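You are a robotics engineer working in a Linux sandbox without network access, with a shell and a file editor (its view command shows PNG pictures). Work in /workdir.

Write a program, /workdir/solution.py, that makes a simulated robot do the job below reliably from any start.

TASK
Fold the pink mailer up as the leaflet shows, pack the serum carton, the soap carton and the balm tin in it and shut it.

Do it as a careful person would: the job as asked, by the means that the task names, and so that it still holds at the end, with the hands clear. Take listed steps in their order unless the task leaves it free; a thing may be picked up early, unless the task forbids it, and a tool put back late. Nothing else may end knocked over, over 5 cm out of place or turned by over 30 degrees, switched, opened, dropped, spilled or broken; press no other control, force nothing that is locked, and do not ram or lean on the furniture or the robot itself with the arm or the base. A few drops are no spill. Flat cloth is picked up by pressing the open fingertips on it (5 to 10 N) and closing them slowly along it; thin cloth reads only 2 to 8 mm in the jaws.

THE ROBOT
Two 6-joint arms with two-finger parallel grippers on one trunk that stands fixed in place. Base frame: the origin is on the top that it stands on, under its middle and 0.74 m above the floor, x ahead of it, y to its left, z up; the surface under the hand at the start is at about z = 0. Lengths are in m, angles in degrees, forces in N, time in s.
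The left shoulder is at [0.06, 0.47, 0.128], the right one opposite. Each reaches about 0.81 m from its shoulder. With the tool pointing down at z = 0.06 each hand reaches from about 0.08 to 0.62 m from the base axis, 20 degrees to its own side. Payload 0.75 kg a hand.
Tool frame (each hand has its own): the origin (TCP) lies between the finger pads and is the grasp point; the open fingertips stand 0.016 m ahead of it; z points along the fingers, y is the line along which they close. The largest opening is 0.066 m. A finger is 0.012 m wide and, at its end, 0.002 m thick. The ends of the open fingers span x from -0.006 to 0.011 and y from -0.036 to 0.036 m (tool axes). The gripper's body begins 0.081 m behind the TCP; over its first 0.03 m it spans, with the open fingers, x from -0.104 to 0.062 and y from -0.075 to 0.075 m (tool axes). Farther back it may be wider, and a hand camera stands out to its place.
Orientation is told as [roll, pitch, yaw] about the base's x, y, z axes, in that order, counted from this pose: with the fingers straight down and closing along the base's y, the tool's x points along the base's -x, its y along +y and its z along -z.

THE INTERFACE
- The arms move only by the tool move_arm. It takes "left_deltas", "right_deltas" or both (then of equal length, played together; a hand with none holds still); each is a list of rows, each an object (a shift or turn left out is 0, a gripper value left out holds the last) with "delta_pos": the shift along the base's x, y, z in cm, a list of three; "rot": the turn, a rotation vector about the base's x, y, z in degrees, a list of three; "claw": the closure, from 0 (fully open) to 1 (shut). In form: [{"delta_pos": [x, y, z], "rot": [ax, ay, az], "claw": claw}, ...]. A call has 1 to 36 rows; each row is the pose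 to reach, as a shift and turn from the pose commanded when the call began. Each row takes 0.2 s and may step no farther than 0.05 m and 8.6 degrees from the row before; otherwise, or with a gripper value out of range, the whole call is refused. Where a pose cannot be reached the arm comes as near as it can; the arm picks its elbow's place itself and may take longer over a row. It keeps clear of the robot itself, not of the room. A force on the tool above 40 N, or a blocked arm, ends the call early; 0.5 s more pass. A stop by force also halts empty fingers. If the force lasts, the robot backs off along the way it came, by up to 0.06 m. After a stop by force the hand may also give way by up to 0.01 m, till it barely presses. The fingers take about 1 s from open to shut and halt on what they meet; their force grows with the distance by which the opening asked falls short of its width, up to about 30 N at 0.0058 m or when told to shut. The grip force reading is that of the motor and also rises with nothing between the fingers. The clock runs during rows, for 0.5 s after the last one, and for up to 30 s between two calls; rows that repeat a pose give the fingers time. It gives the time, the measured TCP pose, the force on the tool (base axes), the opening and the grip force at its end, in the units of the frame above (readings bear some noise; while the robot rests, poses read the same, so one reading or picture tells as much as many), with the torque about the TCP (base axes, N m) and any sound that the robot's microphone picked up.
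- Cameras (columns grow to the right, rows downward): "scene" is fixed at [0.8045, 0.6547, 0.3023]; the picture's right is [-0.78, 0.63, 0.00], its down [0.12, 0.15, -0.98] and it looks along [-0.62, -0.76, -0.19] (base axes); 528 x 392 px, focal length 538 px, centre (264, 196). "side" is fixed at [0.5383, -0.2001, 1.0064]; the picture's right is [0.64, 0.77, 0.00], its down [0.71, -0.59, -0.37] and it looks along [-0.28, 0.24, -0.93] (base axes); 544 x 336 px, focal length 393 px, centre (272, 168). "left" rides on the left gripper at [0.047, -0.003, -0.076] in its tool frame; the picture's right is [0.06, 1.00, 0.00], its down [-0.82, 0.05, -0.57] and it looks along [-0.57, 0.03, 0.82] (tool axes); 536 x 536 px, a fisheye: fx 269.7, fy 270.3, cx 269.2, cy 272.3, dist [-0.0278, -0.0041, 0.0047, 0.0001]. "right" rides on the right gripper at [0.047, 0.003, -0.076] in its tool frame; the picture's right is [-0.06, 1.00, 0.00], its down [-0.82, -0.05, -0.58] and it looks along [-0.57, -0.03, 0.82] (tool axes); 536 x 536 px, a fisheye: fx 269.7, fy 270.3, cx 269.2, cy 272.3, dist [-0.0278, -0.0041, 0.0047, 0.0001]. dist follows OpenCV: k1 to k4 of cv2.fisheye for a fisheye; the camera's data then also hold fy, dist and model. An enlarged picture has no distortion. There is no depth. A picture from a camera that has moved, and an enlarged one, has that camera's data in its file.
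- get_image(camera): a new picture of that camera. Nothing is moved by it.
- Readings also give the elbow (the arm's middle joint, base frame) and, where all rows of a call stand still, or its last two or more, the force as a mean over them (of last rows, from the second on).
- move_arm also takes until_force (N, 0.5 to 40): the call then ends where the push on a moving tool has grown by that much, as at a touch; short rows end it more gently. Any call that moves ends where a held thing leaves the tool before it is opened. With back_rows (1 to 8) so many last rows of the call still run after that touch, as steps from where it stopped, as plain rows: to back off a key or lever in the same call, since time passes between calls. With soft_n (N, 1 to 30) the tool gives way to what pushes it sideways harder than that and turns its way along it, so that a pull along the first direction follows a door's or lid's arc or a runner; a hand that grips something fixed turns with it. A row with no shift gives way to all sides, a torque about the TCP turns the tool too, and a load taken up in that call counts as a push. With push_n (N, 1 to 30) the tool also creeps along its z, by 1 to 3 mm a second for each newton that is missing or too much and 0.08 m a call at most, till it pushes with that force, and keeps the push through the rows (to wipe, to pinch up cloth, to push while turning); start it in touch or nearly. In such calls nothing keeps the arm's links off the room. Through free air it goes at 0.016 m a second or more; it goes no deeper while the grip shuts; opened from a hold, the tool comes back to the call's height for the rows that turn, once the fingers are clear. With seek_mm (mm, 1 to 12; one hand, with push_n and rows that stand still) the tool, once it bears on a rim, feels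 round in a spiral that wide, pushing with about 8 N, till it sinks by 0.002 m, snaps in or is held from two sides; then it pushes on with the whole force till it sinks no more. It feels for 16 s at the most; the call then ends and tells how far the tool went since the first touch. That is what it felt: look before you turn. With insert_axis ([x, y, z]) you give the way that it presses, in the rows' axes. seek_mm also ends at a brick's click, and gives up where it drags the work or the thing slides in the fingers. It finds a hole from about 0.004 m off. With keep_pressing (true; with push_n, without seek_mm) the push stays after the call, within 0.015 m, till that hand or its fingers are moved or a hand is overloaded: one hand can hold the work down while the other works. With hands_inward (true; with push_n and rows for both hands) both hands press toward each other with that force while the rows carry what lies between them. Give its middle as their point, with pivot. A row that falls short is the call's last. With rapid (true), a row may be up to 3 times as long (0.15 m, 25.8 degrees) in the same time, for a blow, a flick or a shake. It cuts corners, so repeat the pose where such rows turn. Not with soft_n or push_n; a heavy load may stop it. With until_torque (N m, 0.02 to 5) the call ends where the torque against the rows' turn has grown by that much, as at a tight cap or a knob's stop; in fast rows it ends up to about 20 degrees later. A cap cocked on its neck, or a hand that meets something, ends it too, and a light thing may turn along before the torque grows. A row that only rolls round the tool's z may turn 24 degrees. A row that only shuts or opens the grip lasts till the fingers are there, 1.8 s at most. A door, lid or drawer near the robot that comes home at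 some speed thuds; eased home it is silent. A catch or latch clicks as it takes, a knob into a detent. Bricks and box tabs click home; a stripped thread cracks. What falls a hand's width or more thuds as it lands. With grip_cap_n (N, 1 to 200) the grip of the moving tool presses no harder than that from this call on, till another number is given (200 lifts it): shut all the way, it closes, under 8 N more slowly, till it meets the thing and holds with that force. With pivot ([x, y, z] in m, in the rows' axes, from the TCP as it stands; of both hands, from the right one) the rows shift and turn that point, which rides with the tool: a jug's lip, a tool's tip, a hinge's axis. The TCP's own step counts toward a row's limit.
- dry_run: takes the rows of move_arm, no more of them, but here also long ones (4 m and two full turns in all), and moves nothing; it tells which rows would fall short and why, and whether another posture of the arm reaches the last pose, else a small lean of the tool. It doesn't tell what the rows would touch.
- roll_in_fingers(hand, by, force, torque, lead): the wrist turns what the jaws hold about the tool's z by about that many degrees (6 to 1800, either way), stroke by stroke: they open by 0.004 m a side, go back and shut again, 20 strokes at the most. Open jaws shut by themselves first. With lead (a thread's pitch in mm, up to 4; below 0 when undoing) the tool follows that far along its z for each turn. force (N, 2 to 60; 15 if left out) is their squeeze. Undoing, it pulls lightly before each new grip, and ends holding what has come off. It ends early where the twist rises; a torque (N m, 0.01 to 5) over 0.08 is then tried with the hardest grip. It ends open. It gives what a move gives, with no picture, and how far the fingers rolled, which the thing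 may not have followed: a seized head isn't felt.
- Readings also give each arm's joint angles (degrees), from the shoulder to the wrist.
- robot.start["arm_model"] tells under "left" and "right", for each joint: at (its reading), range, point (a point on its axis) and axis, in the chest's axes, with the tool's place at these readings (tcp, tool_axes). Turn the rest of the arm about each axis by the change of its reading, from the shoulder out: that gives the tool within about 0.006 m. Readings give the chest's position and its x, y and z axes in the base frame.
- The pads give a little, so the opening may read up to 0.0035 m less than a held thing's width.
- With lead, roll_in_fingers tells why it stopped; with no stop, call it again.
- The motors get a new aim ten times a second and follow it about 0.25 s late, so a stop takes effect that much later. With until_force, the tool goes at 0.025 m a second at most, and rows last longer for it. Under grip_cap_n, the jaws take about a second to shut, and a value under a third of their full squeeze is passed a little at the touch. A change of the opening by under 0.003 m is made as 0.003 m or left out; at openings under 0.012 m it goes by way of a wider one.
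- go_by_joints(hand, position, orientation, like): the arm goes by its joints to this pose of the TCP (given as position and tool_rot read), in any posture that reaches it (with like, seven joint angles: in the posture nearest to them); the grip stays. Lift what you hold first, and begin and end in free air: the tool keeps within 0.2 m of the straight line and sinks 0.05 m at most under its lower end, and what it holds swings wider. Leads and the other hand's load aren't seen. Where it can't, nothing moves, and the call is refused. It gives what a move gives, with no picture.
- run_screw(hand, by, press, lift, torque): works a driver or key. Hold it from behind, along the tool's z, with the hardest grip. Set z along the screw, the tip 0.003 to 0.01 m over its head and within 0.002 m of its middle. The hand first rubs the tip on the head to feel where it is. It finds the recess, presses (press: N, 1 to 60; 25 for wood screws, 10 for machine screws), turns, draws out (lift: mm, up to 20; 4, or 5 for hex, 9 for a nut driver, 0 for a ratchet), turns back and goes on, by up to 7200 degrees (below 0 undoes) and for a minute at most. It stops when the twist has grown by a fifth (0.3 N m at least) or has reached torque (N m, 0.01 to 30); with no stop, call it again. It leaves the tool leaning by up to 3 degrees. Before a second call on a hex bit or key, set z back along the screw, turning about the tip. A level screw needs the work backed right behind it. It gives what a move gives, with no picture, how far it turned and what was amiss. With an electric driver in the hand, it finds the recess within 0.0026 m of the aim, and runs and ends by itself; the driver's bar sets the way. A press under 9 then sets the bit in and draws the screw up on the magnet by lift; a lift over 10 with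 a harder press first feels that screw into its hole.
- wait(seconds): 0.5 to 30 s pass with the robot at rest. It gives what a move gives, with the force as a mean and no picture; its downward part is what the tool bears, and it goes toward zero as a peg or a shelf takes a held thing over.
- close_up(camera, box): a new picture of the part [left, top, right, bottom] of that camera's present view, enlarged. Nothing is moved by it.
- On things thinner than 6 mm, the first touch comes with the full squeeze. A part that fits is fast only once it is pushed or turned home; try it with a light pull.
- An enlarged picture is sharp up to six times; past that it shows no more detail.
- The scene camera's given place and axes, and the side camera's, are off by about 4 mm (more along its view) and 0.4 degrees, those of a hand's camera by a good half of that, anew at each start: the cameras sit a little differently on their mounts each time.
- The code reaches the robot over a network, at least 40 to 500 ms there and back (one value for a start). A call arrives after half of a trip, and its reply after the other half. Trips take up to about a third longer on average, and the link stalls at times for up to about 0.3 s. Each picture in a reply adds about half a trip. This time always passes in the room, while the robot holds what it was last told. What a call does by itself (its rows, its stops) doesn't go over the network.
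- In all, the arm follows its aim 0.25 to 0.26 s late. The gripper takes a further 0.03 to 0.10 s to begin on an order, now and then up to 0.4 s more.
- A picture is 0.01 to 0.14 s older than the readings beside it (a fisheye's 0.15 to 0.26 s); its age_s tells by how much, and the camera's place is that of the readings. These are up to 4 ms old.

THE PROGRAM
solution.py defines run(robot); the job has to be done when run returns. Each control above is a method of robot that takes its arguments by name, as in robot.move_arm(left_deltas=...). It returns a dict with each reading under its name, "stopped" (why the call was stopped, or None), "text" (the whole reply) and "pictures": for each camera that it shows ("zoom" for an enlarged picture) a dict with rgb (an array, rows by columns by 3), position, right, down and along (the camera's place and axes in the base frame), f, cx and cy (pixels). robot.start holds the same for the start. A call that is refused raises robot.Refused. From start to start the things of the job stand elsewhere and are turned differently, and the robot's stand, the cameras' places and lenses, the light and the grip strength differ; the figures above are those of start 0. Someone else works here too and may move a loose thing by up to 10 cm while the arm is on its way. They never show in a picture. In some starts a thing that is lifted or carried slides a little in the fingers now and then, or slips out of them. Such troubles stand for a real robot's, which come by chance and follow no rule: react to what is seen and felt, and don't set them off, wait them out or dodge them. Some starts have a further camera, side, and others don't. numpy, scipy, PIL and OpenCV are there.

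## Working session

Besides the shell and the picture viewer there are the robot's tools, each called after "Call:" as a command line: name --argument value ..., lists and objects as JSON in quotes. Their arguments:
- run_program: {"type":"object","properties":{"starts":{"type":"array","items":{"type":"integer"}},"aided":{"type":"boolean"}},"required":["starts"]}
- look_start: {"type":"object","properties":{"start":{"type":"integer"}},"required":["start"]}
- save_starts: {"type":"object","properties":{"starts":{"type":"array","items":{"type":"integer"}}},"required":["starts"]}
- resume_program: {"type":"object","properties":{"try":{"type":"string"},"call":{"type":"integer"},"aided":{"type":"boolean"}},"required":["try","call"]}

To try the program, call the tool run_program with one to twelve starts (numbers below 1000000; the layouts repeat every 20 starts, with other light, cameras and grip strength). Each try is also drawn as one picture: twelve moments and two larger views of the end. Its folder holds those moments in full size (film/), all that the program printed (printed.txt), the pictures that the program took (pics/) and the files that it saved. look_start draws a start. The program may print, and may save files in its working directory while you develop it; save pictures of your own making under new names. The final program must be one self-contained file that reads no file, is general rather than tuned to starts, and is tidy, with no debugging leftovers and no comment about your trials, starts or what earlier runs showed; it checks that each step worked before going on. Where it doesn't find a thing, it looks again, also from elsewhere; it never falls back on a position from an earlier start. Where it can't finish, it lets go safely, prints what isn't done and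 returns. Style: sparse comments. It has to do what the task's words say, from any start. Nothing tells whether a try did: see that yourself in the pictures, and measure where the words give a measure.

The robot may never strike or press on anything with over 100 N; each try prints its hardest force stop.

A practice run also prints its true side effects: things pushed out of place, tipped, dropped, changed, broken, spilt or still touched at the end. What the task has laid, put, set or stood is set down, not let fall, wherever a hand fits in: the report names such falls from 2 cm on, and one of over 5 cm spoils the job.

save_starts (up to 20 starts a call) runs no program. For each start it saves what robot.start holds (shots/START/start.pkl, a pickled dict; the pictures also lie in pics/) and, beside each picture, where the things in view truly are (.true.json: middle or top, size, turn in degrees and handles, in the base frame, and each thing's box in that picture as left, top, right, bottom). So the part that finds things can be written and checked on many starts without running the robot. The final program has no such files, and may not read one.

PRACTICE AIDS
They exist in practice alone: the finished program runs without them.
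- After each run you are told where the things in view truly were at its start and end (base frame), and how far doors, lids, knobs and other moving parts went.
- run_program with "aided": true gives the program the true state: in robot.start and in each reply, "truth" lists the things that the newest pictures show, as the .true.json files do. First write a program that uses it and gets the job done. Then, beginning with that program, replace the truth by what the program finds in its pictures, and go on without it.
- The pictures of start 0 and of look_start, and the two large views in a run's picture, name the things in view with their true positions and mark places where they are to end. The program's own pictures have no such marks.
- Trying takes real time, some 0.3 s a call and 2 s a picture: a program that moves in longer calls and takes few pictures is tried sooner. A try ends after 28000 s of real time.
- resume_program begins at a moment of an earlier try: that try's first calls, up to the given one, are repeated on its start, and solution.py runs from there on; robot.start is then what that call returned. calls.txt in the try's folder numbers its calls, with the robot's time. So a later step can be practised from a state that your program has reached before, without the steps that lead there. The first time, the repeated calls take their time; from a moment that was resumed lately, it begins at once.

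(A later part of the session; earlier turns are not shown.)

Call:
run_program --starts '[68,71,72,73,75,79,63,65,70,74,78,64]' --aided true

```text
start 68: the program ran to its end; ended at 230 s after 122 calls; force stops 0; side effects: mailer is still touched; picture: runs/074_start68/film.png
truly, at the start (base frame, m): pink mailer middle [0.251, -0.116, 0.002], turned 67.0 degrees; serum carton middle [0.201, 0.237, 0.024], turned 94.0 degrees; pink mailer inside top [0.247, -0.114, 0.003], turned 67.0 degrees; soap carton middle [0.271, 0.243, 0.02], turned 87.0 degrees; balm tin middle [0.345, 0.236, 0.02], turned 91.0 degrees; order board middle [0.273, 0.239, 0.005], turned 91.0 degrees; pink mailer right outer wall middle [0.3, 0.003, 0.002], turned to -0.0 degrees (shut 90.0, open 0.0); pink mailer right front ear middle [0.379, -0.038, 0.002], turned to -0.0 degrees (shut 90.0, open 0.0); pink mailer right wall top middle [0.313, 0.035, 0.002], turned to 0.0 degrees (shut 90.0, open 0.0); pink mailer front wall middle [0.333, -0.15, 0.002], turned to 0.0 degrees (shut 90.0, open 0.0); pink mailer right back ear middle [0.216, 0.03, 0.002], turned to 0.0 degrees (shut 90.0, open 0.0); pink mailer back wall middle [0.168, -0.081, 0.002], turned to -0.0 degrees (shut 90.0, open 0.0); pink mailer right inner wall middle [0.326, 0.065, 0.002], turned to 0.0 degrees (shut 90.0, open 0.0); pink mailer left outer wall middle [0.201, -0.235, 0.002], turned to -0.0 degrees (shut 90.0, open 0.0); pink mailer right lid wing middle [0.128, 0.054, 0.002], turned to 0.0 degrees (shut 90.0, open 0.0); pink mailer lid middle [0.087, -0.048, 0.002], turned to -0.0 degrees (shut 90.0, open 0.0)
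truly, at the end (base frame, m): pink mailer middle [0.277, -0.129, 0.002], turned 92.0 degrees; serum carton middle [0.201, 0.237, 0.024], turned 94.0 degrees; pink mailer inside top [0.273, -0.129, 0.003], turned 92.0 degrees; soap carton middle [0.271, 0.243, 0.02], turned 87.0 degrees; balm tin middle [0.345, 0.236, 0.02], turned 91.0 degrees; pink mailer back wall middle [0.187, -0.132, 0.002], turned to 0.1 degrees (shut 90.0, open 0.0); pink mailer front wall middle [0.365, -0.126, 0.011], turned to 17.3 degrees (shut 90.0, open 0.0); pink mailer left outer wall middle [0.281, -0.258, 0.002], turned to 0.2 degrees (shut 90.0, open 0.0); pink mailer left back ear middle [0.192, -0.253, 0.002], turned to 0.2 degrees (shut 90.0, open 0.0); pink mailer right outer wall middle [0.273, 0.0, 0.002], turned to 0.8 degrees (shut 90.0, open 0.0); pink mailer right back ear middle [0.185, -0.011, 0.002], turned to 0.1 degrees (shut 90.0, open 0.0); pink mailer left wall top middle [0.282, -0.292, 0.002], turned to 0.4 degrees (shut 90.0, open 0.0); pink mailer left front ear middle [0.367, -0.247, 0.01], turned to 0.1 degrees (shut 90.0, open 0.0); pink mailer lid middle [0.1, -0.134, 0.002], turned to -0.1 degrees (shut 90.0, open 0.0); pink mailer right front ear middle [0.36, -0.005, 0.01], turned to 0.0 degrees (shut 90.0, open 0.0); pink mailer left inner wall middle [0.283, -0.325, 0.002], turned to -0.0 degrees (shut 90.0, open 0.0)
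truly, parts that move: pink mailer right outer wall turns from 90 (shut) to 0 (open) degrees: -0 at the start, -0 to 0.9 on the way, 0.8 at the end; pink mailer right front ear turns from 90 (shut) to 0 (open) degrees: -0 at the start, -0 to 0.1 on the way, 0 at the end; pink mailer right wall top turns from 90 (shut) to 0 (open) degrees: 0 at the start, 0 to 0.3 on the way, 0.2 at the end; pink mailer front wall turns from 90 (shut) to 0 (open) degrees: 0 at the start, 0 to 43.3 on the way, 17.3 at the end; pink mailer right back ear turns from 90 (shut) to 0 (open) degrees: 0 at the start, 0 to 0.1 on the way, 0.1 at the end; pink mailer back wall turns from 90 (shut) to 0 (open) degrees: -0 at the start, -0 to 0.1 on the way, 0.1 at the end; pink mailer right inner wall turns from 90 (shut) to 0 (open) degrees: 0 at the start, 0 to 0 on the way, -0 at the end; pink mailer left outer wall turns from 90 (shut) to 0 (open) degrees: -0 at the start, -0.1 to 0.2 on the way, 0.2 at the end
calibrated [7, 7] [ 250.1 -114.3  -22.9] 0.83 0.9
DONE lift_front

start 71: the program ran to its end; ended at 167 s after 85 calls; force stops 0; side effects: mailer is still touched; picture: runs/074_start71/film.png
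truly, at the start (base frame, m): pink mailer middle [0.248, -0.105, 0.002], turned 95.0 degrees; serum carton middle [0.207, 0.242, 0.024], turned 75.0 degrees; pink mailer inside top [0.244, -0.106, 0.003], turned 95.0 degrees; soap carton middle [0.275, 0.225, 0.02], turned 68.0 degrees; balm tin middle [0.343, 0.195, 0.02], turned 72.0 degrees; pink mailer front wall middle [0.337, -0.098, 0.002], turned to 0.0 degrees (shut 90.0, open 0.0); pink mailer right front ear middle [0.325, 0.023, 0.002], turned to -0.0 degrees (shut 90.0, open 0.0); pink mailer left front ear middle [0.346, -0.219, 0.002], turned to -0.0 degrees (shut 90.0, open 0.0); pink mailer right outer wall middle [0.237, 0.023, 0.002], turned to -0.0 degrees (shut 90.0, open 0.0); pink mailer right wall top middle [0.234, 0.057, 0.002], turned to 0.0 degrees (shut 90.0, open 0.0); pink mailer left outer wall middle [0.259, -0.234, 0.002], turned to -0.0 degrees (shut 90.0, open 0.0); pink mailer back wall middle [0.158, -0.113, 0.002], turned to -0.0 degrees (shut 90.0, open 0.0); order board middle [0.276, 0.22, 0.005], turned 72.0 degrees; pink mailer right inner wall middle [0.231, 0.09, 0.002], turned to 0.0 degrees (shut 90.0, open 0.0); pink mailer left wall top middle [0.261, -0.268, 0.002], turned to 0.0 degrees (shut 90.0, open 0.0); pink mailer right back ear middle [0.15, 0.008, 0.002], turned to 0.0 degrees (shut 90.0, open 0.0)
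truly, at the end (base frame, m): pink mailer middle [0.278, -0.124, 0.002], turned 94.0 degrees; serum carton middle [0.207, 0.242, 0.024], turned 75.0 degrees; pink mailer inside top [0.274, -0.125, 0.003], turned 94.0 degrees; soap carton middle [0.275, 0.225, 0.02], turned 68.0 degrees; balm tin middle [0.343, 0.195, 0.02], turned 72.0 degrees; pink mailer back wall middle [0.189, -0.13, 0.002], turned to 0.0 degrees (shut 90.0, open 0.0); pink mailer front wall middle [0.364, -0.118, 0.015], turned to 26.5 degrees (shut 90.0, open 0.0); pink mailer left outer wall middle [0.287, -0.253, 0.002], turned to 0.0 degrees (shut 90.0, open 0.0); pink mailer left back ear middle [0.198, -0.251, 0.002], turned to 0.0 degrees (shut 90.0, open 0.0); pink mailer right outer wall middle [0.269, 0.004, 0.002], turned to 0.0 degrees (shut 90.0, open 0.0); pink mailer left wall top middle [0.289, -0.287, 0.002], turned to 0.3 degrees (shut 90.0, open 0.0); pink mailer left front ear middle [0.371, -0.239, 0.015], turned to 0.0 degrees (shut 90.0, open 0.0); pink mailer right back ear middle [0.182, -0.009, 0.002], turned to 0.0 degrees (shut 90.0, open 0.0); pink mailer lid middle [0.101, -0.136, 0.002], turned to -0.0 degrees (shut 90.0, open 0.0); pink mailer right front ear middle [0.355, 0.002, 0.015], turned to 0.0 degrees (shut 90.0, open 0.0); pink mailer left inner wall middle [0.291, -0.32, 0.002], turned to -0.0 degrees (shut 90.0, open 0.0)
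truly, parts that move: pink mailer front wall turns from 90 (shut) to 0 (open) degrees: 0 at the start, 0 to 58.5 on the way, 26.5 at the end; pink mailer right front ear turns from 90 (shut) to 0 (open) degrees: -0 at the start, -0 to -0 on the way, 0 at the end; pink mailer left front ear turns from 90 (shut) to 0 (open) degrees: -0 at the start, -0 to -0 on the way, 0 at the end; pink mailer right outer wall turns from 90 (shut) to 0 (open) degrees: -0 at the start, -0 to -0 on the way, 0 at the end; pink mailer right wall top turns from 90 (shut) to 0 (open) degrees: 0 at the start, 0 to 0.3 on the way, 0.3 at the end; pink mailer left outer wall turns from 90 (shut) to 0 (open) degrees: -0 at the start, -0 to -0 on the way, 0 at the end; pink mailer back wall turns from 90 (shut) to 0 (open) degrees: -0 at the start, -0 to -0 on the way, 0 at the end; pink mailer right inner wall turns from 90 (shut) to 0 (open) degrees: 0 at the start, 0 to 0 on the way, -0 at the end
calibrated [7, 8] [ 245.3 -106.7    5.2] 0.84 0.91
DONE lift_front

start 72: the program ran to its end; ended at 219 s after 123 calls; force stops 0; side effects: mailer is still touched; picture: runs/074_start72/film.png
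truly, at the start (base frame, m): pink mailer middle [0.264, -0.121, 0.002], turned 105.0 degrees; serum carton middle [0.19, 0.219, 0.024], turned 109.0 degrees; pink mailer inside top [0.26, -0.122, 0.003], turned 105.0 degrees; soap carton middle [0.256, 0.242, 0.02], turned 102.0 degrees; balm tin middle [0.33, 0.255, 0.02], turned 106.0 degrees; pink mailer front wall middle [0.35, -0.098, 0.002], turned to 0.0 degrees (shut 90.0, open 0.0); pink mailer right front ear middle [0.317, 0.019, 0.002], turned to -0.0 degrees (shut 90.0, open 0.0); order board middle [0.259, 0.239, 0.005], turned 106.0 degrees; pink mailer right outer wall middle [0.23, 0.003, 0.002], turned to -0.0 degrees (shut 90.0, open 0.0); pink mailer right wall top middle [0.221, 0.036, 0.002], turned to 0.0 degrees (shut 90.0, open 0.0); pink mailer right inner wall middle [0.212, 0.068, 0.002], turned to 0.0 degrees (shut 90.0, open 0.0); pink mailer left front ear middle [0.38, -0.215, 0.002], turned to -0.0 degrees (shut 90.0, open 0.0); pink mailer back wall middle [0.177, -0.145, 0.002], turned to -0.0 degrees (shut 90.0, open 0.0); pink mailer right back ear middle [0.147, -0.027, 0.002], turned to 0.0 degrees (shut 90.0, open 0.0); pink mailer left outer wall middle [0.297, -0.246, 0.002], turned to -0.0 degrees (shut 90.0, open 0.0); pink mailer left wall top middle [0.306, -0.278, 0.002], turned to 0.0 degrees (shut 90.0, open 0.0)
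truly, at the end (base frame, m): pink mailer middle [0.271, -0.131, 0.002], turned 94.0 degrees; serum carton middle [0.19, 0.219, 0.024], turned 109.0 degrees; pink mailer inside top [0.267, -0.132, 0.003], turned 94.0 degrees; soap carton middle [0.256, 0.242, 0.02], turned 102.0 degrees; balm tin middle [0.33, 0.255, 0.02], turned 106.0 degrees; pink mailer back wall middle [0.182, -0.138, 0.002], turned to 0.0 degrees (shut 90.0, open 0.0); pink mailer front wall middle [0.357, -0.125, 0.014], turned to 25.2 degrees (shut 90.0, open 0.0); pink mailer left outer wall middle [0.281, -0.26, 0.002], turned to 0.1 degrees (shut 90.0, open 0.0); pink mailer left back ear middle [0.192, -0.259, 0.002], turned to 0.2 degrees (shut 90.0, open 0.0); pink mailer right outer wall middle [0.262, -0.003, 0.002], turned to 0.2 degrees (shut 90.0, open 0.0); pink mailer right back ear middle [0.174, -0.017, 0.002], turned to 0.0 degrees (shut 90.0, open 0.0); pink mailer left wall top middle [0.283, -0.294, 0.002], turned to 0.2 degrees (shut 90.0, open 0.0); pink mailer left front ear middle [0.365, -0.246, 0.014], turned to 0.0 degrees (shut 90.0, open 0.0); pink mailer lid middle [0.094, -0.145, 0.002], turned to -0.0 degrees (shut 90.0, open 0.0); pink mailer right front ear middle [0.348, -0.004, 0.014], turned to 0.0 degrees (shut 90.0, open 0.0); pink mailer left inner wall middle [0.286, -0.327, 0.002], turned to -0.0 degrees (shut 90.0, open 0.0)
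truly, parts that move: pink mailer front wall turns from 90 (shut) to 0 (open) degrees: 0 at the start, 0 to 56.3 on the way, 25.2 at the end; pink mailer right front ear turns from 90 (shut) to 0 (open) degrees: -0 at the start, -0 to 0.1 on the way, 0 at the end; pink mailer right outer wall turns from 90 (shut) to 0 (open) degrees: -0 at the start, -0 to 0.3 on the way, 0.2 at the end; pink mailer right wall top turns from 90 (shut) to 0 (open) degrees: 0 at the start, 0 to 0.3 on the way, 0.3 at the end; pink mailer right inner wall turns from 90 (shut) to 0 (open) degrees: 0 at the start, 0 to 0 on the way, -0 at the end; pink mailer left front ear turns from 90 (shut) to 0 (open) degrees: -0 at the start, -0 to -0 on the way, 0 at the end; pink mailer back wall turns from 90 (shut) to 0 (open) degrees: -0 at the start, -0 to -0 on the way, 0 at the end; pink mailer right back ear turns from 90 (shut) to 0 (open) degrees: 0 at the start, 0 to 0 on the way, 0 at the end
calibrated [7, 8] [ 267.2 -120.4   15.5] 0.75 0.97
DONE lift_front

start 73: the program ran to its end; ended at 196 s after 103 calls; force stops 0; side effects: mailer is still touched; picture: runs/074_start73/film.png
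truly, at the start (base frame, m): pink mailer middle [0.25, -0.125, 0.002], turned 84.0 degrees; serum carton middle [0.212, 0.244, 0.024], turned 98.0 degrees; pink mailer inside top [0.246, -0.125, 0.003], turned 84.0 degrees; soap carton middle [0.281, 0.254, 0.02], turned 91.0 degrees; balm tin middle [0.356, 0.252, 0.02], turned 95.0 degrees; pink mailer front wall middle [0.338, -0.135, 0.002], turned to 0.0 degrees (shut 90.0, open 0.0); pink mailer right front ear middle [0.351, -0.015, 0.002], turned to -0.0 degrees (shut 90.0, open 0.0); pink mailer right outer wall middle [0.264, 0.003, 0.002], turned to -0.0 degrees (shut 90.0, open 0.0); order board middle [0.284, 0.25, 0.005], turned 95.0 degrees; pink mailer right wall top middle [0.268, 0.037, 0.002], turned to 0.0 degrees (shut 90.0, open 0.0); pink mailer right inner wall middle [0.271, 0.07, 0.002], turned to 0.0 degrees (shut 90.0, open 0.0); pink mailer left front ear middle [0.324, -0.255, 0.002], turned to -0.0 degrees (shut 90.0, open 0.0); pink mailer back wall middle [0.16, -0.115, 0.002], turned to -0.0 degrees (shut 90.0, open 0.0); pink mailer right back ear middle [0.175, 0.005, 0.002], turned to 0.0 degrees (shut 90.0, open 0.0); pink mailer left outer wall middle [0.235, -0.253, 0.002], turned to -0.0 degrees (shut 90.0, open 0.0); pink mailer left wall top middle [0.231, -0.287, 0.002], turned to 0.0 degrees (shut 90.0, open 0.0)
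truly, at the end (base frame, m): pink mailer middle [0.275, -0.127, 0.002], turned 93.0 degrees; serum carton middle [0.212, 0.244, 0.024], turned 98.0 degrees; pink mailer inside top [0.271, -0.128, 0.003], turned 93.0 degrees; soap carton middle [0.281, 0.254, 0.02], turned 91.0 degrees; balm tin middle [0.356, 0.252, 0.02], turned 95.0 degrees; pink mailer back wall middle [0.185, -0.132, 0.002], turned to 0.0 degrees (shut 90.0, open 0.0); pink mailer front wall middle [0.362, -0.123, 0.011], turned to 18.0 degrees (shut 90.0, open 0.0); pink mailer left outer wall middle [0.281, -0.256, 0.002], turned to 0.1 degrees (shut 90.0, open 0.0); pink mailer left back ear middle [0.193, -0.253, 0.002], turned to 0.1 degrees (shut 90.0, open 0.0); pink mailer right outer wall middle [0.268, 0.001, 0.002], turned to 0.3 degrees (shut 90.0, open 0.0); pink mailer left wall top middle [0.283, -0.29, 0.002], turned to 0.4 degrees (shut 90.0, open 0.0); pink mailer right back ear middle [0.181, -0.011, 0.002], turned to 0.1 degrees (shut 90.0, open 0.0); pink mailer left front ear middle [0.367, -0.244, 0.011], turned to 0.0 degrees (shut 90.0, open 0.0); pink mailer lid middle [0.097, -0.136, 0.002], turned to -0.0 degrees (shut 90.0, open 0.0); pink mailer right front ear middle [0.355, -0.002, 0.011], turned to 0.0 degrees (shut 90.0, open 0.0); pink mailer left inner wall middle [0.284, -0.323, 0.002], turned to -0.0 degrees (shut 90.0, open 0.0)
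truly, parts that move: pink mailer front wall turns from 90 (shut) to 0 (open) degrees: 0 at the start, 0 to 45.3 on the way, 18 at the end; pink mailer right front ear turns from 90 (shut) to 0 (open) degrees: -0 at the start, -0 to -0 on the way, 0 at the end; pink mailer right outer wall turns from 90 (shut) to 0 (open) degrees: -0 at the start, -0 to 0.3 on the way, 0.3 at the end; pink mailer right wall top turns from 90 (shut) to 0 (open) degrees: 0 at the start, 0 to 0.1 on the way, 0.1 at the end; pink mailer right inner wall turns from 90 (shut) to 0 (open) degrees: 0 at the start, 0 to 0 on the way, -0 at the end; pink mailer left front ear turns from 90 (shut) to 0 (open) degrees: -0 at the start, -0 to -0 on the way, 0 at the end; pink mailer back wall turns from 90 (shut) to 0 (open) degrees: -0 at the start, -0 to -0 on the way, 0 at the end; pink mailer right back ear turns from 90 (shut) to 0 (open) degrees: 0 at the start, 0 to 0.1 on the way, 0.1 at the end
calibrated [7, 8] [ 253.5 -124.5   -6.6] 0.79 0.93
DONE lift_front

start 75: the program ran to its end; ended at 214 s after 112 calls; force stops 1, the hardest at 40 N; side effects: mailer is still touched; picture: runs/074_start75/film.png
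truly, at the start (base frame, m): pink mailer middle [0.273, -0.128, 0.002], turned 82.0 degrees; serum carton middle [0.196, 0.228, 0.024], turned 103.0 degrees; pink mailer inside top [0.269, -0.128, 0.003], turned 82.0 degrees; soap carton middle [0.264, 0.243, 0.02], turned 96.0 degrees; balm tin middle [0.339, 0.247, 0.02], turned 100.0 degrees; pink mailer right outer wall middle [0.292, -0.001, 0.002], turned to -0.0 degrees (shut 90.0, open 0.0); pink mailer right wall top middle [0.296, 0.033, 0.002], turned to 0.0 degrees (shut 90.0, open 0.0); pink mailer right back ear middle [0.203, 0.004, 0.002], turned to 0.0 degrees (shut 90.0, open 0.0); pink mailer right front ear middle [0.378, -0.021, 0.002], turned to -0.0 degrees (shut 90.0, open 0.0); pink mailer back wall middle [0.184, -0.116, 0.002], turned to -0.0 degrees (shut 90.0, open 0.0); pink mailer right inner wall middle [0.301, 0.066, 0.002], turned to 0.0 degrees (shut 90.0, open 0.0); pink mailer front wall middle [0.361, -0.141, 0.002], turned to 0.0 degrees (shut 90.0, open 0.0); pink mailer right lid wing middle [0.112, 0.005, 0.002], turned to 0.0 degrees (shut 90.0, open 0.0); order board middle [0.267, 0.239, 0.005], turned 100.0 degrees; pink mailer lid middle [0.098, -0.103, 0.002], turned to -0.0 degrees (shut 90.0, open 0.0); pink mailer left outer wall middle [0.255, -0.256, 0.002], turned to -0.0 degrees (shut 90.0, open 0.0)
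truly, at the end (base frame, m): pink mailer middle [0.27, -0.126, 0.002], turned 90.0 degrees; serum carton middle [0.196, 0.228, 0.024], turned 103.0 degrees; pink mailer inside top [0.266, -0.126, 0.003], turned 90.0 degrees; soap carton middle [0.264, 0.243, 0.02], turned 96.0 degrees; balm tin middle [0.339, 0.247, 0.02], turned 100.0 degrees; pink mailer back wall middle [0.181, -0.127, 0.002], turned to 0.0 degrees (shut 90.0, open 0.0); pink mailer front wall middle [0.357, -0.125, 0.014], turned to 25.4 degrees (shut 90.0, open 0.0); pink mailer left outer wall middle [0.271, -0.255, 0.002], turned to 0.1 degrees (shut 90.0, open 0.0); pink mailer left back ear middle [0.183, -0.248, 0.002], turned to 0.2 degrees (shut 90.0, open 0.0); pink mailer left wall top middle [0.272, -0.289, 0.002], turned to 0.1 degrees (shut 90.0, open 0.0); pink mailer right outer wall middle [0.269, 0.003, 0.002], turned to 0.1 degrees (shut 90.0, open 0.0); pink mailer left front ear middle [0.357, -0.246, 0.014], turned to 0.0 degrees (shut 90.0, open 0.0); pink mailer right back ear middle [0.181, -0.005, 0.002], turned to 0.5 degrees (shut 90.0, open 0.0); pink mailer lid middle [0.093, -0.127, 0.002], turned to -0.0 degrees (shut 90.0, open 0.0); pink mailer right front ear middle [0.355, -0.004, 0.014], turned to 0.0 degrees (shut 90.0, open 0.0); pink mailer left inner wall middle [0.272, -0.322, 0.002], turned to -0.1 degrees (shut 90.0, open 0.0)
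truly, parts that move: pink mailer right outer wall turns from 90 (shut) to 0 (open) degrees: -0 at the start, -0 to 0.7 on the way, 0.1 at the end; pink mailer right wall top turns from 90 (shut) to 0 (open) degrees: 0 at the start, 0 to 0.2 on the way, 0.2 at the end; pink mailer right back ear turns from 90 (shut) to 0 (open) degrees: 0 at the start, 0 to 0.5 on the way, 0.5 at the end; pink mailer right front ear turns from 90 (shut) to 0 (open) degrees: -0 at the start, -0 to 0.1 on the way, 0 at the end; pink mailer back wall turns from 90 (shut) to 0 (open) degrees: -0 at the start, -0 to 0.1 on the way, 0 at the end; pink mailer right inner wall turns from 90 (shut) to 0 (open) degrees: 0 at the start, 0 to 0 on the way, -0 at the end; pink mailer front wall turns from 90 (shut) to 0 (open) degrees: 0 at the start, 0 to 56.2 on the way, 25.4 at the end; pink mailer right lid wing turns from 90 (shut) to 0 (open) degrees: 0 at the start, 0 to 0 on the way, 0 at the end
calibrated [7, 8] [ 276.7 -125.1   -7.7] 0.87 0.98
Starting a step anew, as stopped in row 7 (left hand): the force on the tool passed its limit at 40 N (the readings are from after the stop); the commanded pose is now the measured one
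DONE lift_front

start 79: the program ran to its end; ended at 194 s after 102 calls; force stops 0; side effects: mailer is still touched; picture: runs/074_start79/film.png
truly, at the start (base frame, m): pink mailer middle [0.279, -0.087, 0.002], turned 123.0 degrees; serum carton middle [0.194, 0.22, 0.024], turned 90.0 degrees; pink mailer inside top [0.276, -0.089, 0.003], turned 123.0 degrees; soap carton middle [0.264, 0.22, 0.02], turned 83.0 degrees; balm tin middle [0.338, 0.209, 0.02], turned 87.0 degrees; pink mailer front wall middle [0.353, -0.038, 0.002], turned to 0.0 degrees (shut 90.0, open 0.0); pink mailer left front ear middle [0.419, -0.14, 0.002], turned to -0.0 degrees (shut 90.0, open 0.0); pink mailer left outer wall middle [0.35, -0.195, 0.002], turned to -0.0 degrees (shut 90.0, open 0.0); pink mailer left wall top middle [0.368, -0.223, 0.002], turned to 0.0 degrees (shut 90.0, open 0.0); pink mailer back wall middle [0.204, -0.137, 0.002], turned to -0.0 degrees (shut 90.0, open 0.0); pink mailer right front ear middle [0.286, 0.062, 0.002], turned to -0.0 degrees (shut 90.0, open 0.0); pink mailer left back ear middle [0.272, -0.237, 0.002], turned to 0.0 degrees (shut 90.0, open 0.0); pink mailer left inner wall middle [0.387, -0.251, 0.002], turned to 0.0 degrees (shut 90.0, open 0.0); pink mailer right outer wall middle [0.208, 0.021, 0.002], turned to -0.0 degrees (shut 90.0, open 0.0); pink mailer right wall top middle [0.189, 0.049, 0.002], turned to 0.0 degrees (shut 90.0, open 0.0); pink mailer right back ear middle [0.139, -0.035, 0.002], turned to 0.0 degrees (shut 90.0, open 0.0)
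truly, at the end (base frame, m): pink mailer middle [0.282, -0.135, 0.002], turned 94.0 degrees; serum carton middle [0.194, 0.22, 0.024], turned 90.0 degrees; pink mailer inside top [0.278, -0.136, 0.003], turned 94.0 degrees; soap carton middle [0.264, 0.22, 0.02], turned 83.0 degrees; balm tin middle [0.338, 0.209, 0.02], turned 87.0 degrees; pink mailer back wall middle [0.193, -0.141, 0.002], turned to 0.0 degrees (shut 90.0, open 0.0); pink mailer front wall middle [0.368, -0.129, 0.014], turned to 25.4 degrees (shut 90.0, open 0.0); pink mailer left outer wall middle [0.291, -0.264, 0.002], turned to 0.0 degrees (shut 90.0, open 0.0); pink mailer left back ear middle [0.202, -0.262, 0.002], turned to 0.1 degrees (shut 90.0, open 0.0); pink mailer right outer wall middle [0.273, -0.007, 0.002], turned to 0.0 degrees (shut 90.0, open 0.0); pink mailer right back ear middle [0.186, -0.02, 0.002], turned to 0.1 degrees (shut 90.0, open 0.0); pink mailer left wall top middle [0.293, -0.298, 0.002], turned to 0.3 degrees (shut 90.0, open 0.0); pink mailer left front ear middle [0.375, -0.25, 0.014], turned to 0.0 degrees (shut 90.0, open 0.0); pink mailer lid middle [0.105, -0.147, 0.002], turned to -0.0 degrees (shut 90.0, open 0.0); pink mailer right front ear middle [0.359, -0.009, 0.014], turned to 0.0 degrees (shut 90.0, open 0.0); pink mailer right wall top middle [0.271, 0.027, 0.002], turned to 0.3 degrees (shut 90.0, open 0.0)
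truly, parts that move: pink mailer front wall turns from 90 (shut) to 0 (open) degrees: 0 at the start, 0 to 56.3 on the way, 25.4 at the end; pink mailer left front ear turns from 90 (shut) to 0 (open) degrees: -0 at the start, -0 to -0 on the way, 0 at the end; pink mailer left outer wall turns from 90 (shut) to 0 (open) degrees: -0 at the start, -0 to -0 on the way, 0 at the end; pink mailer left wall top turns from 90 (shut) to 0 (open) degrees: 0 at the start, 0 to 0.3 on the way, 0.3 at the end; pink mailer back wall turns from 90 (shut) to 0 (open) degrees: -0 at the start, -0 to -0 on the way, 0 at the end; pink mailer right front ear turns from 90 (shut) to 0 (open) degrees: -0 at the start, -0 to 0.1 on the way, 0 at the end; pink mailer left back ear turns from 90 (shut) to 0 (open) degrees: 0 at the start, 0 to 0.1 on the way, 0.1 at the end; pink mailer left inner wall turns from 90 (shut) to 0 (open) degrees: 0 at the start, 0 to 0 on the way, -0 at the end
calibrated [7, 8] [273.3 -84.1  34. ] 0.97 0.98
DONE lift_front

start 63: the program ran to its end; ended at 185 s after 105 calls; force stops 0; side effects: mailer is still touched; picture: runs/074_start63/film.png
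truly, at the start (base frame, m): pink mailer middle [0.247, -0.126, 0.002], turned 105.0 degrees; serum carton middle [0.191, 0.237, 0.024], turned 98.0 degrees; pink mailer inside top [0.243, -0.127, 0.003], turned 105.0 degrees; soap carton middle [0.26, 0.247, 0.02], turned 91.0 degrees; balm tin middle [0.335, 0.245, 0.02], turned 95.0 degrees; pink mailer right front ear middle [0.302, 0.014, 0.002], turned to -0.0 degrees (shut 90.0, open 0.0); pink mailer right outer wall middle [0.215, -0.001, 0.002], turned to -0.0 degrees (shut 90.0, open 0.0); pink mailer front wall middle [0.334, -0.103, 0.002], turned to 0.0 degrees (shut 90.0, open 0.0); pink mailer right wall top middle [0.206, 0.032, 0.002], turned to 0.0 degrees (shut 90.0, open 0.0); pink mailer right inner wall middle [0.198, 0.064, 0.002], turned to 0.0 degrees (shut 90.0, open 0.0); pink mailer right back ear middle [0.131, -0.031, 0.002], turned to 0.0 degrees (shut 90.0, open 0.0); pink mailer back wall middle [0.16, -0.148, 0.002], turned to -0.0 degrees (shut 90.0, open 0.0); order board middle [0.263, 0.243, 0.005], turned 95.0 degrees; pink mailer left front ear middle [0.363, -0.221, 0.002], turned to -0.0 degrees (shut 90.0, open 0.0); pink mailer left outer wall middle [0.28, -0.251, 0.002], turned to -0.0 degrees (shut 90.0, open 0.0); pink mailer right lid wing middle [0.047, -0.064, 0.002], turned to 0.0 degrees (shut 90.0, open 0.0)
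truly, at the end (base frame, m): pink mailer middle [0.277, -0.129, 0.002], turned 95.0 degrees; serum carton middle [0.191, 0.237, 0.024], turned 98.0 degrees; pink mailer inside top [0.273, -0.13, 0.003], turned 95.0 degrees; soap carton middle [0.26, 0.247, 0.02], turned 91.0 degrees; balm tin middle [0.335, 0.245, 0.02], turned 95.0 degrees; pink mailer back wall middle [0.188, -0.137, 0.002], turned to 0.0 degrees (shut 90.0, open 0.0); pink mailer front wall middle [0.363, -0.122, 0.015], turned to 26.4 degrees (shut 90.0, open 0.0); pink mailer left outer wall middle [0.288, -0.258, 0.002], turned to 0.0 degrees (shut 90.0, open 0.0); pink mailer left back ear middle [0.199, -0.257, 0.002], turned to 0.0 degrees (shut 90.0, open 0.0); pink mailer right outer wall middle [0.266, -0.001, 0.002], turned to 0.0 degrees (shut 90.0, open 0.0); pink mailer right back ear middle [0.179, -0.016, 0.002], turned to 0.0 degrees (shut 90.0, open 0.0); pink mailer left wall top middle [0.291, -0.292, 0.002], turned to 0.3 degrees (shut 90.0, open 0.0); pink mailer lid middle [0.1, -0.144, 0.002], turned to -0.0 degrees (shut 90.0, open 0.0); pink mailer left front ear middle [0.372, -0.243, 0.015], turned to 0.0 degrees (shut 90.0, open 0.0); pink mailer right front ear middle [0.351, -0.001, 0.015], turned to 0.0 degrees (shut 90.0, open 0.0); pink mailer right wall top middle [0.263, 0.033, 0.002], turned to 0.3 degrees (shut 90.0, open 0.0)
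truly, parts that move: pink mailer right front ear turns from 90 (shut) to 0 (open) degrees: -0 at the start, -0 to 0.1 on the way, 0 at the end; pink mailer right outer wall turns from 90 (shut) to 0 (open) degrees: -0 at the start, -0 to -0 on the way, 0 at the end; pink mailer front wall turns from 90 (shut) to 0 (open) degrees: 0 at the start, 0 to 58.5 on the way, 26.4 at the end; pink mailer right wall top turns from 90 (shut) to 0 (open) degrees: 0 at the start, 0 to 0.3 on the way, 0.3 at the end; pink mailer right inner wall turns from 90 (shut) to 0 (open) degrees: 0 at the start, 0 to 0 on the way, -0 at the end; pink mailer right back ear turns from 90 (shut) to 0 (open) degrees: 0 at the start, 0 to 0 on the way, 0 at the end; pink mailer back wall turns from 90 (shut) to 0 (open) degrees: -0 at the start, -0 to -0 on the way, 0 at the end; pink mailer left front ear turns from 90 (shut) to 0 (open) degrees: -0 at the start, -0 to -0 on the way, 0 at the end
calibrated [7, 8] [ 246.3 -128.3   14. ] 0.59 0.95
DONE lift_front

start 65: the program ran to its end; ended at 159 s after 83 calls; force stops 0; side effects: mailer is still touched; picture: runs/074_start65/film.png
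truly, at the start (base frame, m): pink mailer middle [0.256, -0.114, 0.002], turned 75.0 degrees; serum carton middle [0.193, 0.21, 0.024], turned 97.0 degrees; pink mailer inside top [0.252, -0.113, 0.003], turned 75.0 degrees; soap carton middle [0.263, 0.218, 0.02], turned 90.0 degrees; balm tin middle [0.337, 0.215, 0.02], turned 94.0 degrees; pink mailer right front ear middle [0.372, -0.02, 0.002], turned to -0.0 degrees (shut 90.0, open 0.0); pink mailer front wall middle [0.342, -0.137, 0.002], turned to 0.0 degrees (shut 90.0, open 0.0); order board middle [0.265, 0.214, 0.005], turned 94.0 degrees; pink mailer right outer wall middle [0.289, 0.011, 0.002], turned to -0.0 degrees (shut 90.0, open 0.0); pink mailer right wall top middle [0.298, 0.043, 0.002], turned to 0.0 degrees (shut 90.0, open 0.0); pink mailer right inner wall middle [0.307, 0.076, 0.002], turned to 0.0 degrees (shut 90.0, open 0.0); pink mailer right back ear middle [0.202, 0.026, 0.002], turned to 0.0 degrees (shut 90.0, open 0.0); pink mailer back wall middle [0.169, -0.09, 0.002], turned to -0.0 degrees (shut 90.0, open 0.0); pink mailer left front ear middle [0.309, -0.254, 0.002], turned to -0.0 degrees (shut 90.0, open 0.0); pink mailer left outer wall middle [0.222, -0.238, 0.002], turned to -0.0 degrees (shut 90.0, open 0.0); pink mailer left wall top middle [0.213, -0.271, 0.002], turned to 0.0 degrees (shut 90.0, open 0.0)
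truly, at the end (base frame, m): pink mailer middle [0.28, -0.125, 0.002], turned 92.0 degrees; serum carton middle [0.193, 0.21, 0.024], turned 97.0 degrees; pink mailer inside top [0.276, -0.125, 0.003], turned 92.0 degrees; soap carton middle [0.263, 0.218, 0.02], turned 90.0 degrees; balm tin middle [0.337, 0.215, 0.02], turned 94.0 degrees; pink mailer back wall middle [0.19, -0.128, 0.002], turned to 0.0 degrees (shut 90.0, open 0.0); pink mailer front wall middle [0.366, -0.123, 0.014], turned to 24.1 degrees (shut 90.0, open 0.0); pink mailer left outer wall middle [0.284, -0.254, 0.002], turned to 0.0 degrees (shut 90.0, open 0.0); pink mailer left back ear middle [0.195, -0.249, 0.002], turned to 0.1 degrees (shut 90.0, open 0.0); pink mailer right outer wall middle [0.276, 0.004, 0.002], turned to 0.0 degrees (shut 90.0, open 0.0); pink mailer left wall top middle [0.285, -0.288, 0.002], turned to 0.5 degrees (shut 90.0, open 0.0); pink mailer right back ear middle [0.188, -0.007, 0.002], turned to 0.0 degrees (shut 90.0, open 0.0); pink mailer left front ear middle [0.369, -0.244, 0.013], turned to 0.1 degrees (shut 90.0, open 0.0); pink mailer lid middle [0.102, -0.131, 0.002], turned to -0.0 degrees (shut 90.0, open 0.0); pink mailer right front ear middle [0.362, -0.002, 0.013], turned to 0.1 degrees (shut 90.0, open 0.0); pink mailer left inner wall middle [0.286, -0.321, 0.002], turned to -0.0 degrees (shut 90.0, open 0.0)
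truly, parts that move: pink mailer right front ear turns from 90 (shut) to 0 (open) degrees: -0 at the start, -0 to 0.1 on the way, 0.1 at the end; pink mailer front wall turns from 90 (shut) to 0 (open) degrees: 0 at the start, 0 to 54.4 on the way, 24.1 at the end; pink mailer right outer wall turns from 90 (shut) to 0 (open) degrees: -0 at the start, -0 to -0 on the way, 0 at the end; pink mailer right wall top turns from 90 (shut) to 0 (open) degrees: 0 at the start, 0 to 0.3 on the way, 0.3 at the end; pink mailer right inner wall turns from 90 (shut) to 0 (open) degrees: 0 at the start, 0 to 0 on the way, -0 at the end; pink mailer right back ear turns from 90 (shut) to 0 (open) degrees: 0 at the start, 0 to 0 on the way, 0 at the end; pink mailer back wall turns from 90 (shut) to 0 (open) degrees: -0 at the start, -0 to -0 on the way, 0 at the end; pink mailer left front ear turns from 90 (shut) to 0 (open) degrees: -0 at the start, -0 to 0.1 on the way, 0.1 at the end
calibrated [7, 8] [ 252.5 -112.9  -15.7] 0.88 0.96
DONE lift_front

start 70: the program ran to its end; ended at 219 s after 96 calls; force stops 0; side effects: mailer is still touched; picture: runs/074_start70/film.png
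truly, at the start (base frame, m): pink mailer middle [0.253, -0.12, 0.002], turned 67.0 degrees; serum carton middle [0.202, 0.244, 0.024], turned 92.0 degrees; pink mailer inside top [0.249, -0.119, 0.003], turned 67.0 degrees; soap carton middle [0.272, 0.246, 0.02], turned 85.0 degrees; balm tin middle [0.346, 0.237, 0.02], turned 89.0 degrees; pink mailer right front ear middle [0.382, -0.043, 0.002], turned to -0.0 degrees (shut 90.0, open 0.0); pink mailer right outer wall middle [0.304, -0.002, 0.002], turned to -0.0 degrees (shut 90.0, open 0.0); pink mailer right wall top middle [0.317, 0.029, 0.002], turned to 0.0 degrees (shut 90.0, open 0.0); pink mailer right inner wall middle [0.33, 0.06, 0.002], turned to 0.0 degrees (shut 90.0, open 0.0); pink mailer front wall middle [0.335, -0.155, 0.002], turned to 0.0 degrees (shut 90.0, open 0.0); pink mailer right back ear middle [0.22, 0.026, 0.002], turned to 0.0 degrees (shut 90.0, open 0.0); order board middle [0.274, 0.242, 0.005], turned 89.0 degrees; pink mailer back wall middle [0.171, -0.085, 0.002], turned to -0.0 degrees (shut 90.0, open 0.0); pink mailer right lid wing middle [0.132, 0.05, 0.002], turned to 0.0 degrees (shut 90.0, open 0.0); pink mailer left front ear middle [0.287, -0.266, 0.002], turned to -0.0 degrees (shut 90.0, open 0.0); pink mailer left outer wall middle [0.203, -0.239, 0.002], turned to -0.0 degrees (shut 90.0, open 0.0)
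truly, at the end (base frame, m): pink mailer middle [0.28, -0.128, 0.002], turned 93.0 degrees; serum carton middle [0.202, 0.244, 0.024], turned 92.0 degrees; pink mailer inside top [0.276, -0.128, 0.003], turned 93.0 degrees; soap carton middle [0.272, 0.246, 0.02], turned 85.0 degrees; balm tin middle [0.346, 0.237, 0.02], turned 89.0 degrees; pink mailer back wall middle [0.19, -0.132, 0.002], turned to 0.0 degrees (shut 90.0, open 0.0); pink mailer front wall middle [0.366, -0.124, 0.014], turned to 25.2 degrees (shut 90.0, open 0.0); pink mailer left outer wall middle [0.286, -0.257, 0.002], turned to 0.0 degrees (shut 90.0, open 0.0); pink mailer left back ear middle [0.198, -0.253, 0.002], turned to 0.1 degrees (shut 90.0, open 0.0); pink mailer right outer wall middle [0.274, 0.001, 0.002], turned to 0.0 degrees (shut 90.0, open 0.0); pink mailer right back ear middle [0.186, -0.011, 0.002], turned to 0.0 degrees (shut 90.0, open 0.0); pink mailer left wall top middle [0.288, -0.29, 0.002], turned to 0.4 degrees (shut 90.0, open 0.0); pink mailer left front ear middle [0.371, -0.245, 0.014], turned to 0.1 degrees (shut 90.0, open 0.0); pink mailer lid middle [0.103, -0.136, 0.002], turned to -0.0 degrees (shut 90.0, open 0.0); pink mailer right front ear middle [0.36, -0.003, 0.014], turned to 0.1 degrees (shut 90.0, open 0.0); pink mailer left inner wall middle [0.289, -0.324, 0.002], turned to -0.0 degrees (shut 90.0, open 0.0)
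truly, parts that move: pink mailer right front ear turns from 90 (shut) to 0 (open) degrees: -0 at the start, -0 to 0.1 on the way, 0.1 at the end; pink mailer right outer wall turns from 90 (shut) to 0 (open) degrees: -0 at the start, -0 to -0 on the way, 0 at the end; pink mailer right wall top turns from 90 (shut) to 0 (open) degrees: 0 at the start, 0 to 0.2 on the way, 0.2 at the end; pink mailer right inner wall turns from 90 (shut) to 0 (open) degrees: 0 at the start, 0 to 0 on the way, -0 at the end; pink mailer front wall turns from 90 (shut) to 0 (open) degrees: 0 at the start, 0 to 55.5 on the way, 25.2 at the end; pink mailer right back ear turns from 90 (shut) to 0 (open) degrees: 0 at the start, 0 to 0.1 on the way, 0 at the end; pink mailer back wall turns from 90 (shut) to 0 (open) degrees: -0 at the start, -0 to -0 on the way, 0 at the end; pink mailer right lid wing turns from 90 (shut) to 0 (open) degrees: 0 at the start, 0 to 0 on the way, 0 at the end
calibrated [7, 8] [ 252.3 -119.   -23.2] 0.71 0.99
DONE lift_front

start 74: the program ran to its end; ended at 183 s after 105 calls; force stops 0; side effects: mailer is still touched; picture: runs/074_start74/film.png
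truly, at the start (base frame, m): pink mailer middle [0.264, -0.13, 0.002], turned 71.0 degrees; serum carton middle [0.211, 0.217, 0.024], turned 94.0 degrees; pink mailer inside top [0.26, -0.128, 0.003], turned 71.0 degrees; soap carton middle [0.281, 0.223, 0.02], turned 87.0 degrees; balm tin middle [0.355, 0.216, 0.02], turned 91.0 degrees; pink mailer right front ear middle [0.387, -0.045, 0.002], turned to -0.0 degrees (shut 90.0, open 0.0); pink mailer front wall middle [0.348, -0.159, 0.002], turned to 0.0 degrees (shut 90.0, open 0.0); pink mailer right outer wall middle [0.307, -0.008, 0.002], turned to -0.0 degrees (shut 90.0, open 0.0); order board middle [0.283, 0.219, 0.005], turned 91.0 degrees; pink mailer right wall top middle [0.318, 0.024, 0.002], turned to 0.0 degrees (shut 90.0, open 0.0); pink mailer right inner wall middle [0.329, 0.055, 0.002], turned to 0.0 degrees (shut 90.0, open 0.0); pink mailer right back ear middle [0.221, 0.014, 0.002], turned to 0.0 degrees (shut 90.0, open 0.0); pink mailer back wall middle [0.179, -0.1, 0.002], turned to -0.0 degrees (shut 90.0, open 0.0); pink mailer left front ear middle [0.306, -0.273, 0.002], turned to -0.0 degrees (shut 90.0, open 0.0); pink mailer left outer wall middle [0.221, -0.251, 0.002], turned to -0.0 degrees (shut 90.0, open 0.0); pink mailer left wall top middle [0.209, -0.283, 0.002], turned to 0.0 degrees (shut 90.0, open 0.0)
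truly, at the end (base frame, m): pink mailer middle [0.283, -0.13, 0.002], turned 93.0 degrees; serum carton middle [0.211, 0.217, 0.024], turned 94.0 degrees; pink mailer inside top [0.279, -0.13, 0.003], turned 93.0 degrees; soap carton middle [0.281, 0.223, 0.02], turned 87.0 degrees; balm tin middle [0.355, 0.216, 0.02], turned 91.0 degrees; pink mailer back wall middle [0.193, -0.134, 0.002], turned to 0.0 degrees (shut 90.0, open 0.0); pink mailer front wall middle [0.369, -0.125, 0.015], turned to 26.1 degrees (shut 90.0, open 0.0); pink mailer left outer wall middle [0.29, -0.259, 0.002], turned to 0.0 degrees (shut 90.0, open 0.0); pink mailer left back ear middle [0.201, -0.255, 0.002], turned to 0.0 degrees (shut 90.0, open 0.0); pink mailer right outer wall middle [0.276, -0.001, 0.002], turned to 0.0 degrees (shut 90.0, open 0.0); pink mailer right back ear middle [0.189, -0.013, 0.002], turned to 0.0 degrees (shut 90.0, open 0.0); pink mailer left wall top middle [0.292, -0.292, 0.002], turned to 0.4 degrees (shut 90.0, open 0.0); pink mailer left front ear middle [0.374, -0.246, 0.014], turned to 0.0 degrees (shut 90.0, open 0.0); pink mailer lid middle [0.106, -0.139, 0.002], turned to -0.0 degrees (shut 90.0, open 0.0); pink mailer right front ear middle [0.362, -0.004, 0.014], turned to 0.0 degrees (shut 90.0, open 0.0); pink mailer right wall top middle [0.274, 0.033, 0.002], turned to 0.3 degrees (shut 90.0, open 0.0)
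truly, parts that move: pink mailer right front ear turns from 90 (shut) to 0 (open) degrees: -0 at the start, -0 to 0.1 on the way, 0 at the end; pink mailer front wall turns from 90 (shut) to 0 (open) degrees: 0 at the start, 0 to 57.8 on the way, 26.1 at the end; pink mailer right outer wall turns from 90 (shut) to 0 (open) degrees: -0 at the start, -0 to -0 on the way, 0 at the end; pink mailer right wall top turns from 90 (shut) to 0 (open) degrees: 0 at the start, 0 to 0.3 on the way, 0.3 at the end; pink mailer right inner wall turns from 90 (shut) to 0 (open) degrees: 0 at the start, 0 to 0 on the way, -0 at the end; pink mailer right back ear turns from 90 (shut) to 0 (open) degrees: 0 at the start, 0 to 0 on the way, 0 at the end; pink mailer back wall turns from 90 (shut) to 0 (open) degrees: -0 at the start, -0 to -0 on the way, 0 at the end; pink mailer left front ear turns from 90 (shut) to 0 (open) degrees: -0 at the start, -0 to 0.1 on the way, 0 at the end
calibrated [7, 8] [ 262.  -126.5  -19.1] 0.83 1.0
DONE lift_front

start 78: the program ran to its end; ended at 182 s after 104 calls; force stops 0; side effects: mailer is still touched; picture: runs/074_start78/film.png
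truly, at the start (base frame, m): pink mailer middle [0.272, -0.11, 0.002], turned 119.0 degrees; serum carton middle [0.202, 0.211, 0.024], turned 95.0 degrees; pink mailer inside top [0.268, -0.112, 0.003], turned 119.0 degrees; soap carton middle [0.271, 0.217, 0.02], turned 88.0 degrees; balm tin middle [0.346, 0.211, 0.02], turned 92.0 degrees; order board middle [0.274, 0.213, 0.005], turned 92.0 degrees; pink mailer front wall middle [0.35, -0.067, 0.002], turned to 0.0 degrees (shut 90.0, open 0.0); pink mailer back wall middle [0.193, -0.153, 0.002], turned to -0.0 degrees (shut 90.0, open 0.0); pink mailer right outer wall middle [0.21, 0.003, 0.002], turned to -0.0 degrees (shut 90.0, open 0.0); pink mailer right front ear middle [0.291, 0.039, 0.002], turned to -0.0 degrees (shut 90.0, open 0.0); pink mailer right back ear middle [0.136, -0.046, 0.002], turned to 0.0 degrees (shut 90.0, open 0.0); pink mailer right wall top middle [0.193, 0.033, 0.002], turned to 0.0 degrees (shut 90.0, open 0.0); pink mailer left outer wall middle [0.334, -0.223, 0.002], turned to -0.0 degrees (shut 90.0, open 0.0); pink mailer left front ear middle [0.408, -0.174, 0.002], turned to -0.0 degrees (shut 90.0, open 0.0); pink mailer left back ear middle [0.253, -0.259, 0.002], turned to 0.0 degrees (shut 90.0, open 0.0); pink mailer right inner wall middle [0.177, 0.062, 0.002], turned to 0.0 degrees (shut 90.0, open 0.0)
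truly, at the end (base frame, m): pink mailer middle [0.278, -0.132, 0.002], turned 95.0 degrees; serum carton middle [0.202, 0.211, 0.024], turned 95.0 degrees; pink mailer inside top [0.274, -0.133, 0.003], turned 95.0 degrees; soap carton middle [0.271, 0.217, 0.02], turned 88.0 degrees; balm tin middle [0.346, 0.211, 0.02], turned 92.0 degrees; pink mailer back wall middle [0.189, -0.14, 0.002], turned to 0.0 degrees (shut 90.0, open 0.0); pink mailer front wall middle [0.364, -0.125, 0.014], turned to 25.0 degrees (shut 90.0, open 0.0); pink mailer left outer wall middle [0.289, -0.261, 0.002], turned to 0.0 degrees (shut 90.0, open 0.0); pink mailer left back ear middle [0.2, -0.26, 0.002], turned to 0.1 degrees (shut 90.0, open 0.0); pink mailer right outer wall middle [0.268, -0.004, 0.002], turned to 0.0 degrees (shut 90.0, open 0.0); pink mailer right back ear middle [0.181, -0.019, 0.002], turned to 0.0 degrees (shut 90.0, open 0.0); pink mailer left wall top middle [0.292, -0.295, 0.002], turned to 0.3 degrees (shut 90.0, open 0.0); pink mailer left front ear middle [0.373, -0.246, 0.014], turned to 0.0 degrees (shut 90.0, open 0.0); pink mailer lid middle [0.101, -0.147, 0.002], turned to -0.0 degrees (shut 90.0, open 0.0); pink mailer right front ear middle [0.354, -0.005, 0.014], turned to 0.1 degrees (shut 90.0, open 0.0); pink mailer right wall top middle [0.265, 0.03, 0.002], turned to 0.3 degrees (shut 90.0, open 0.0)
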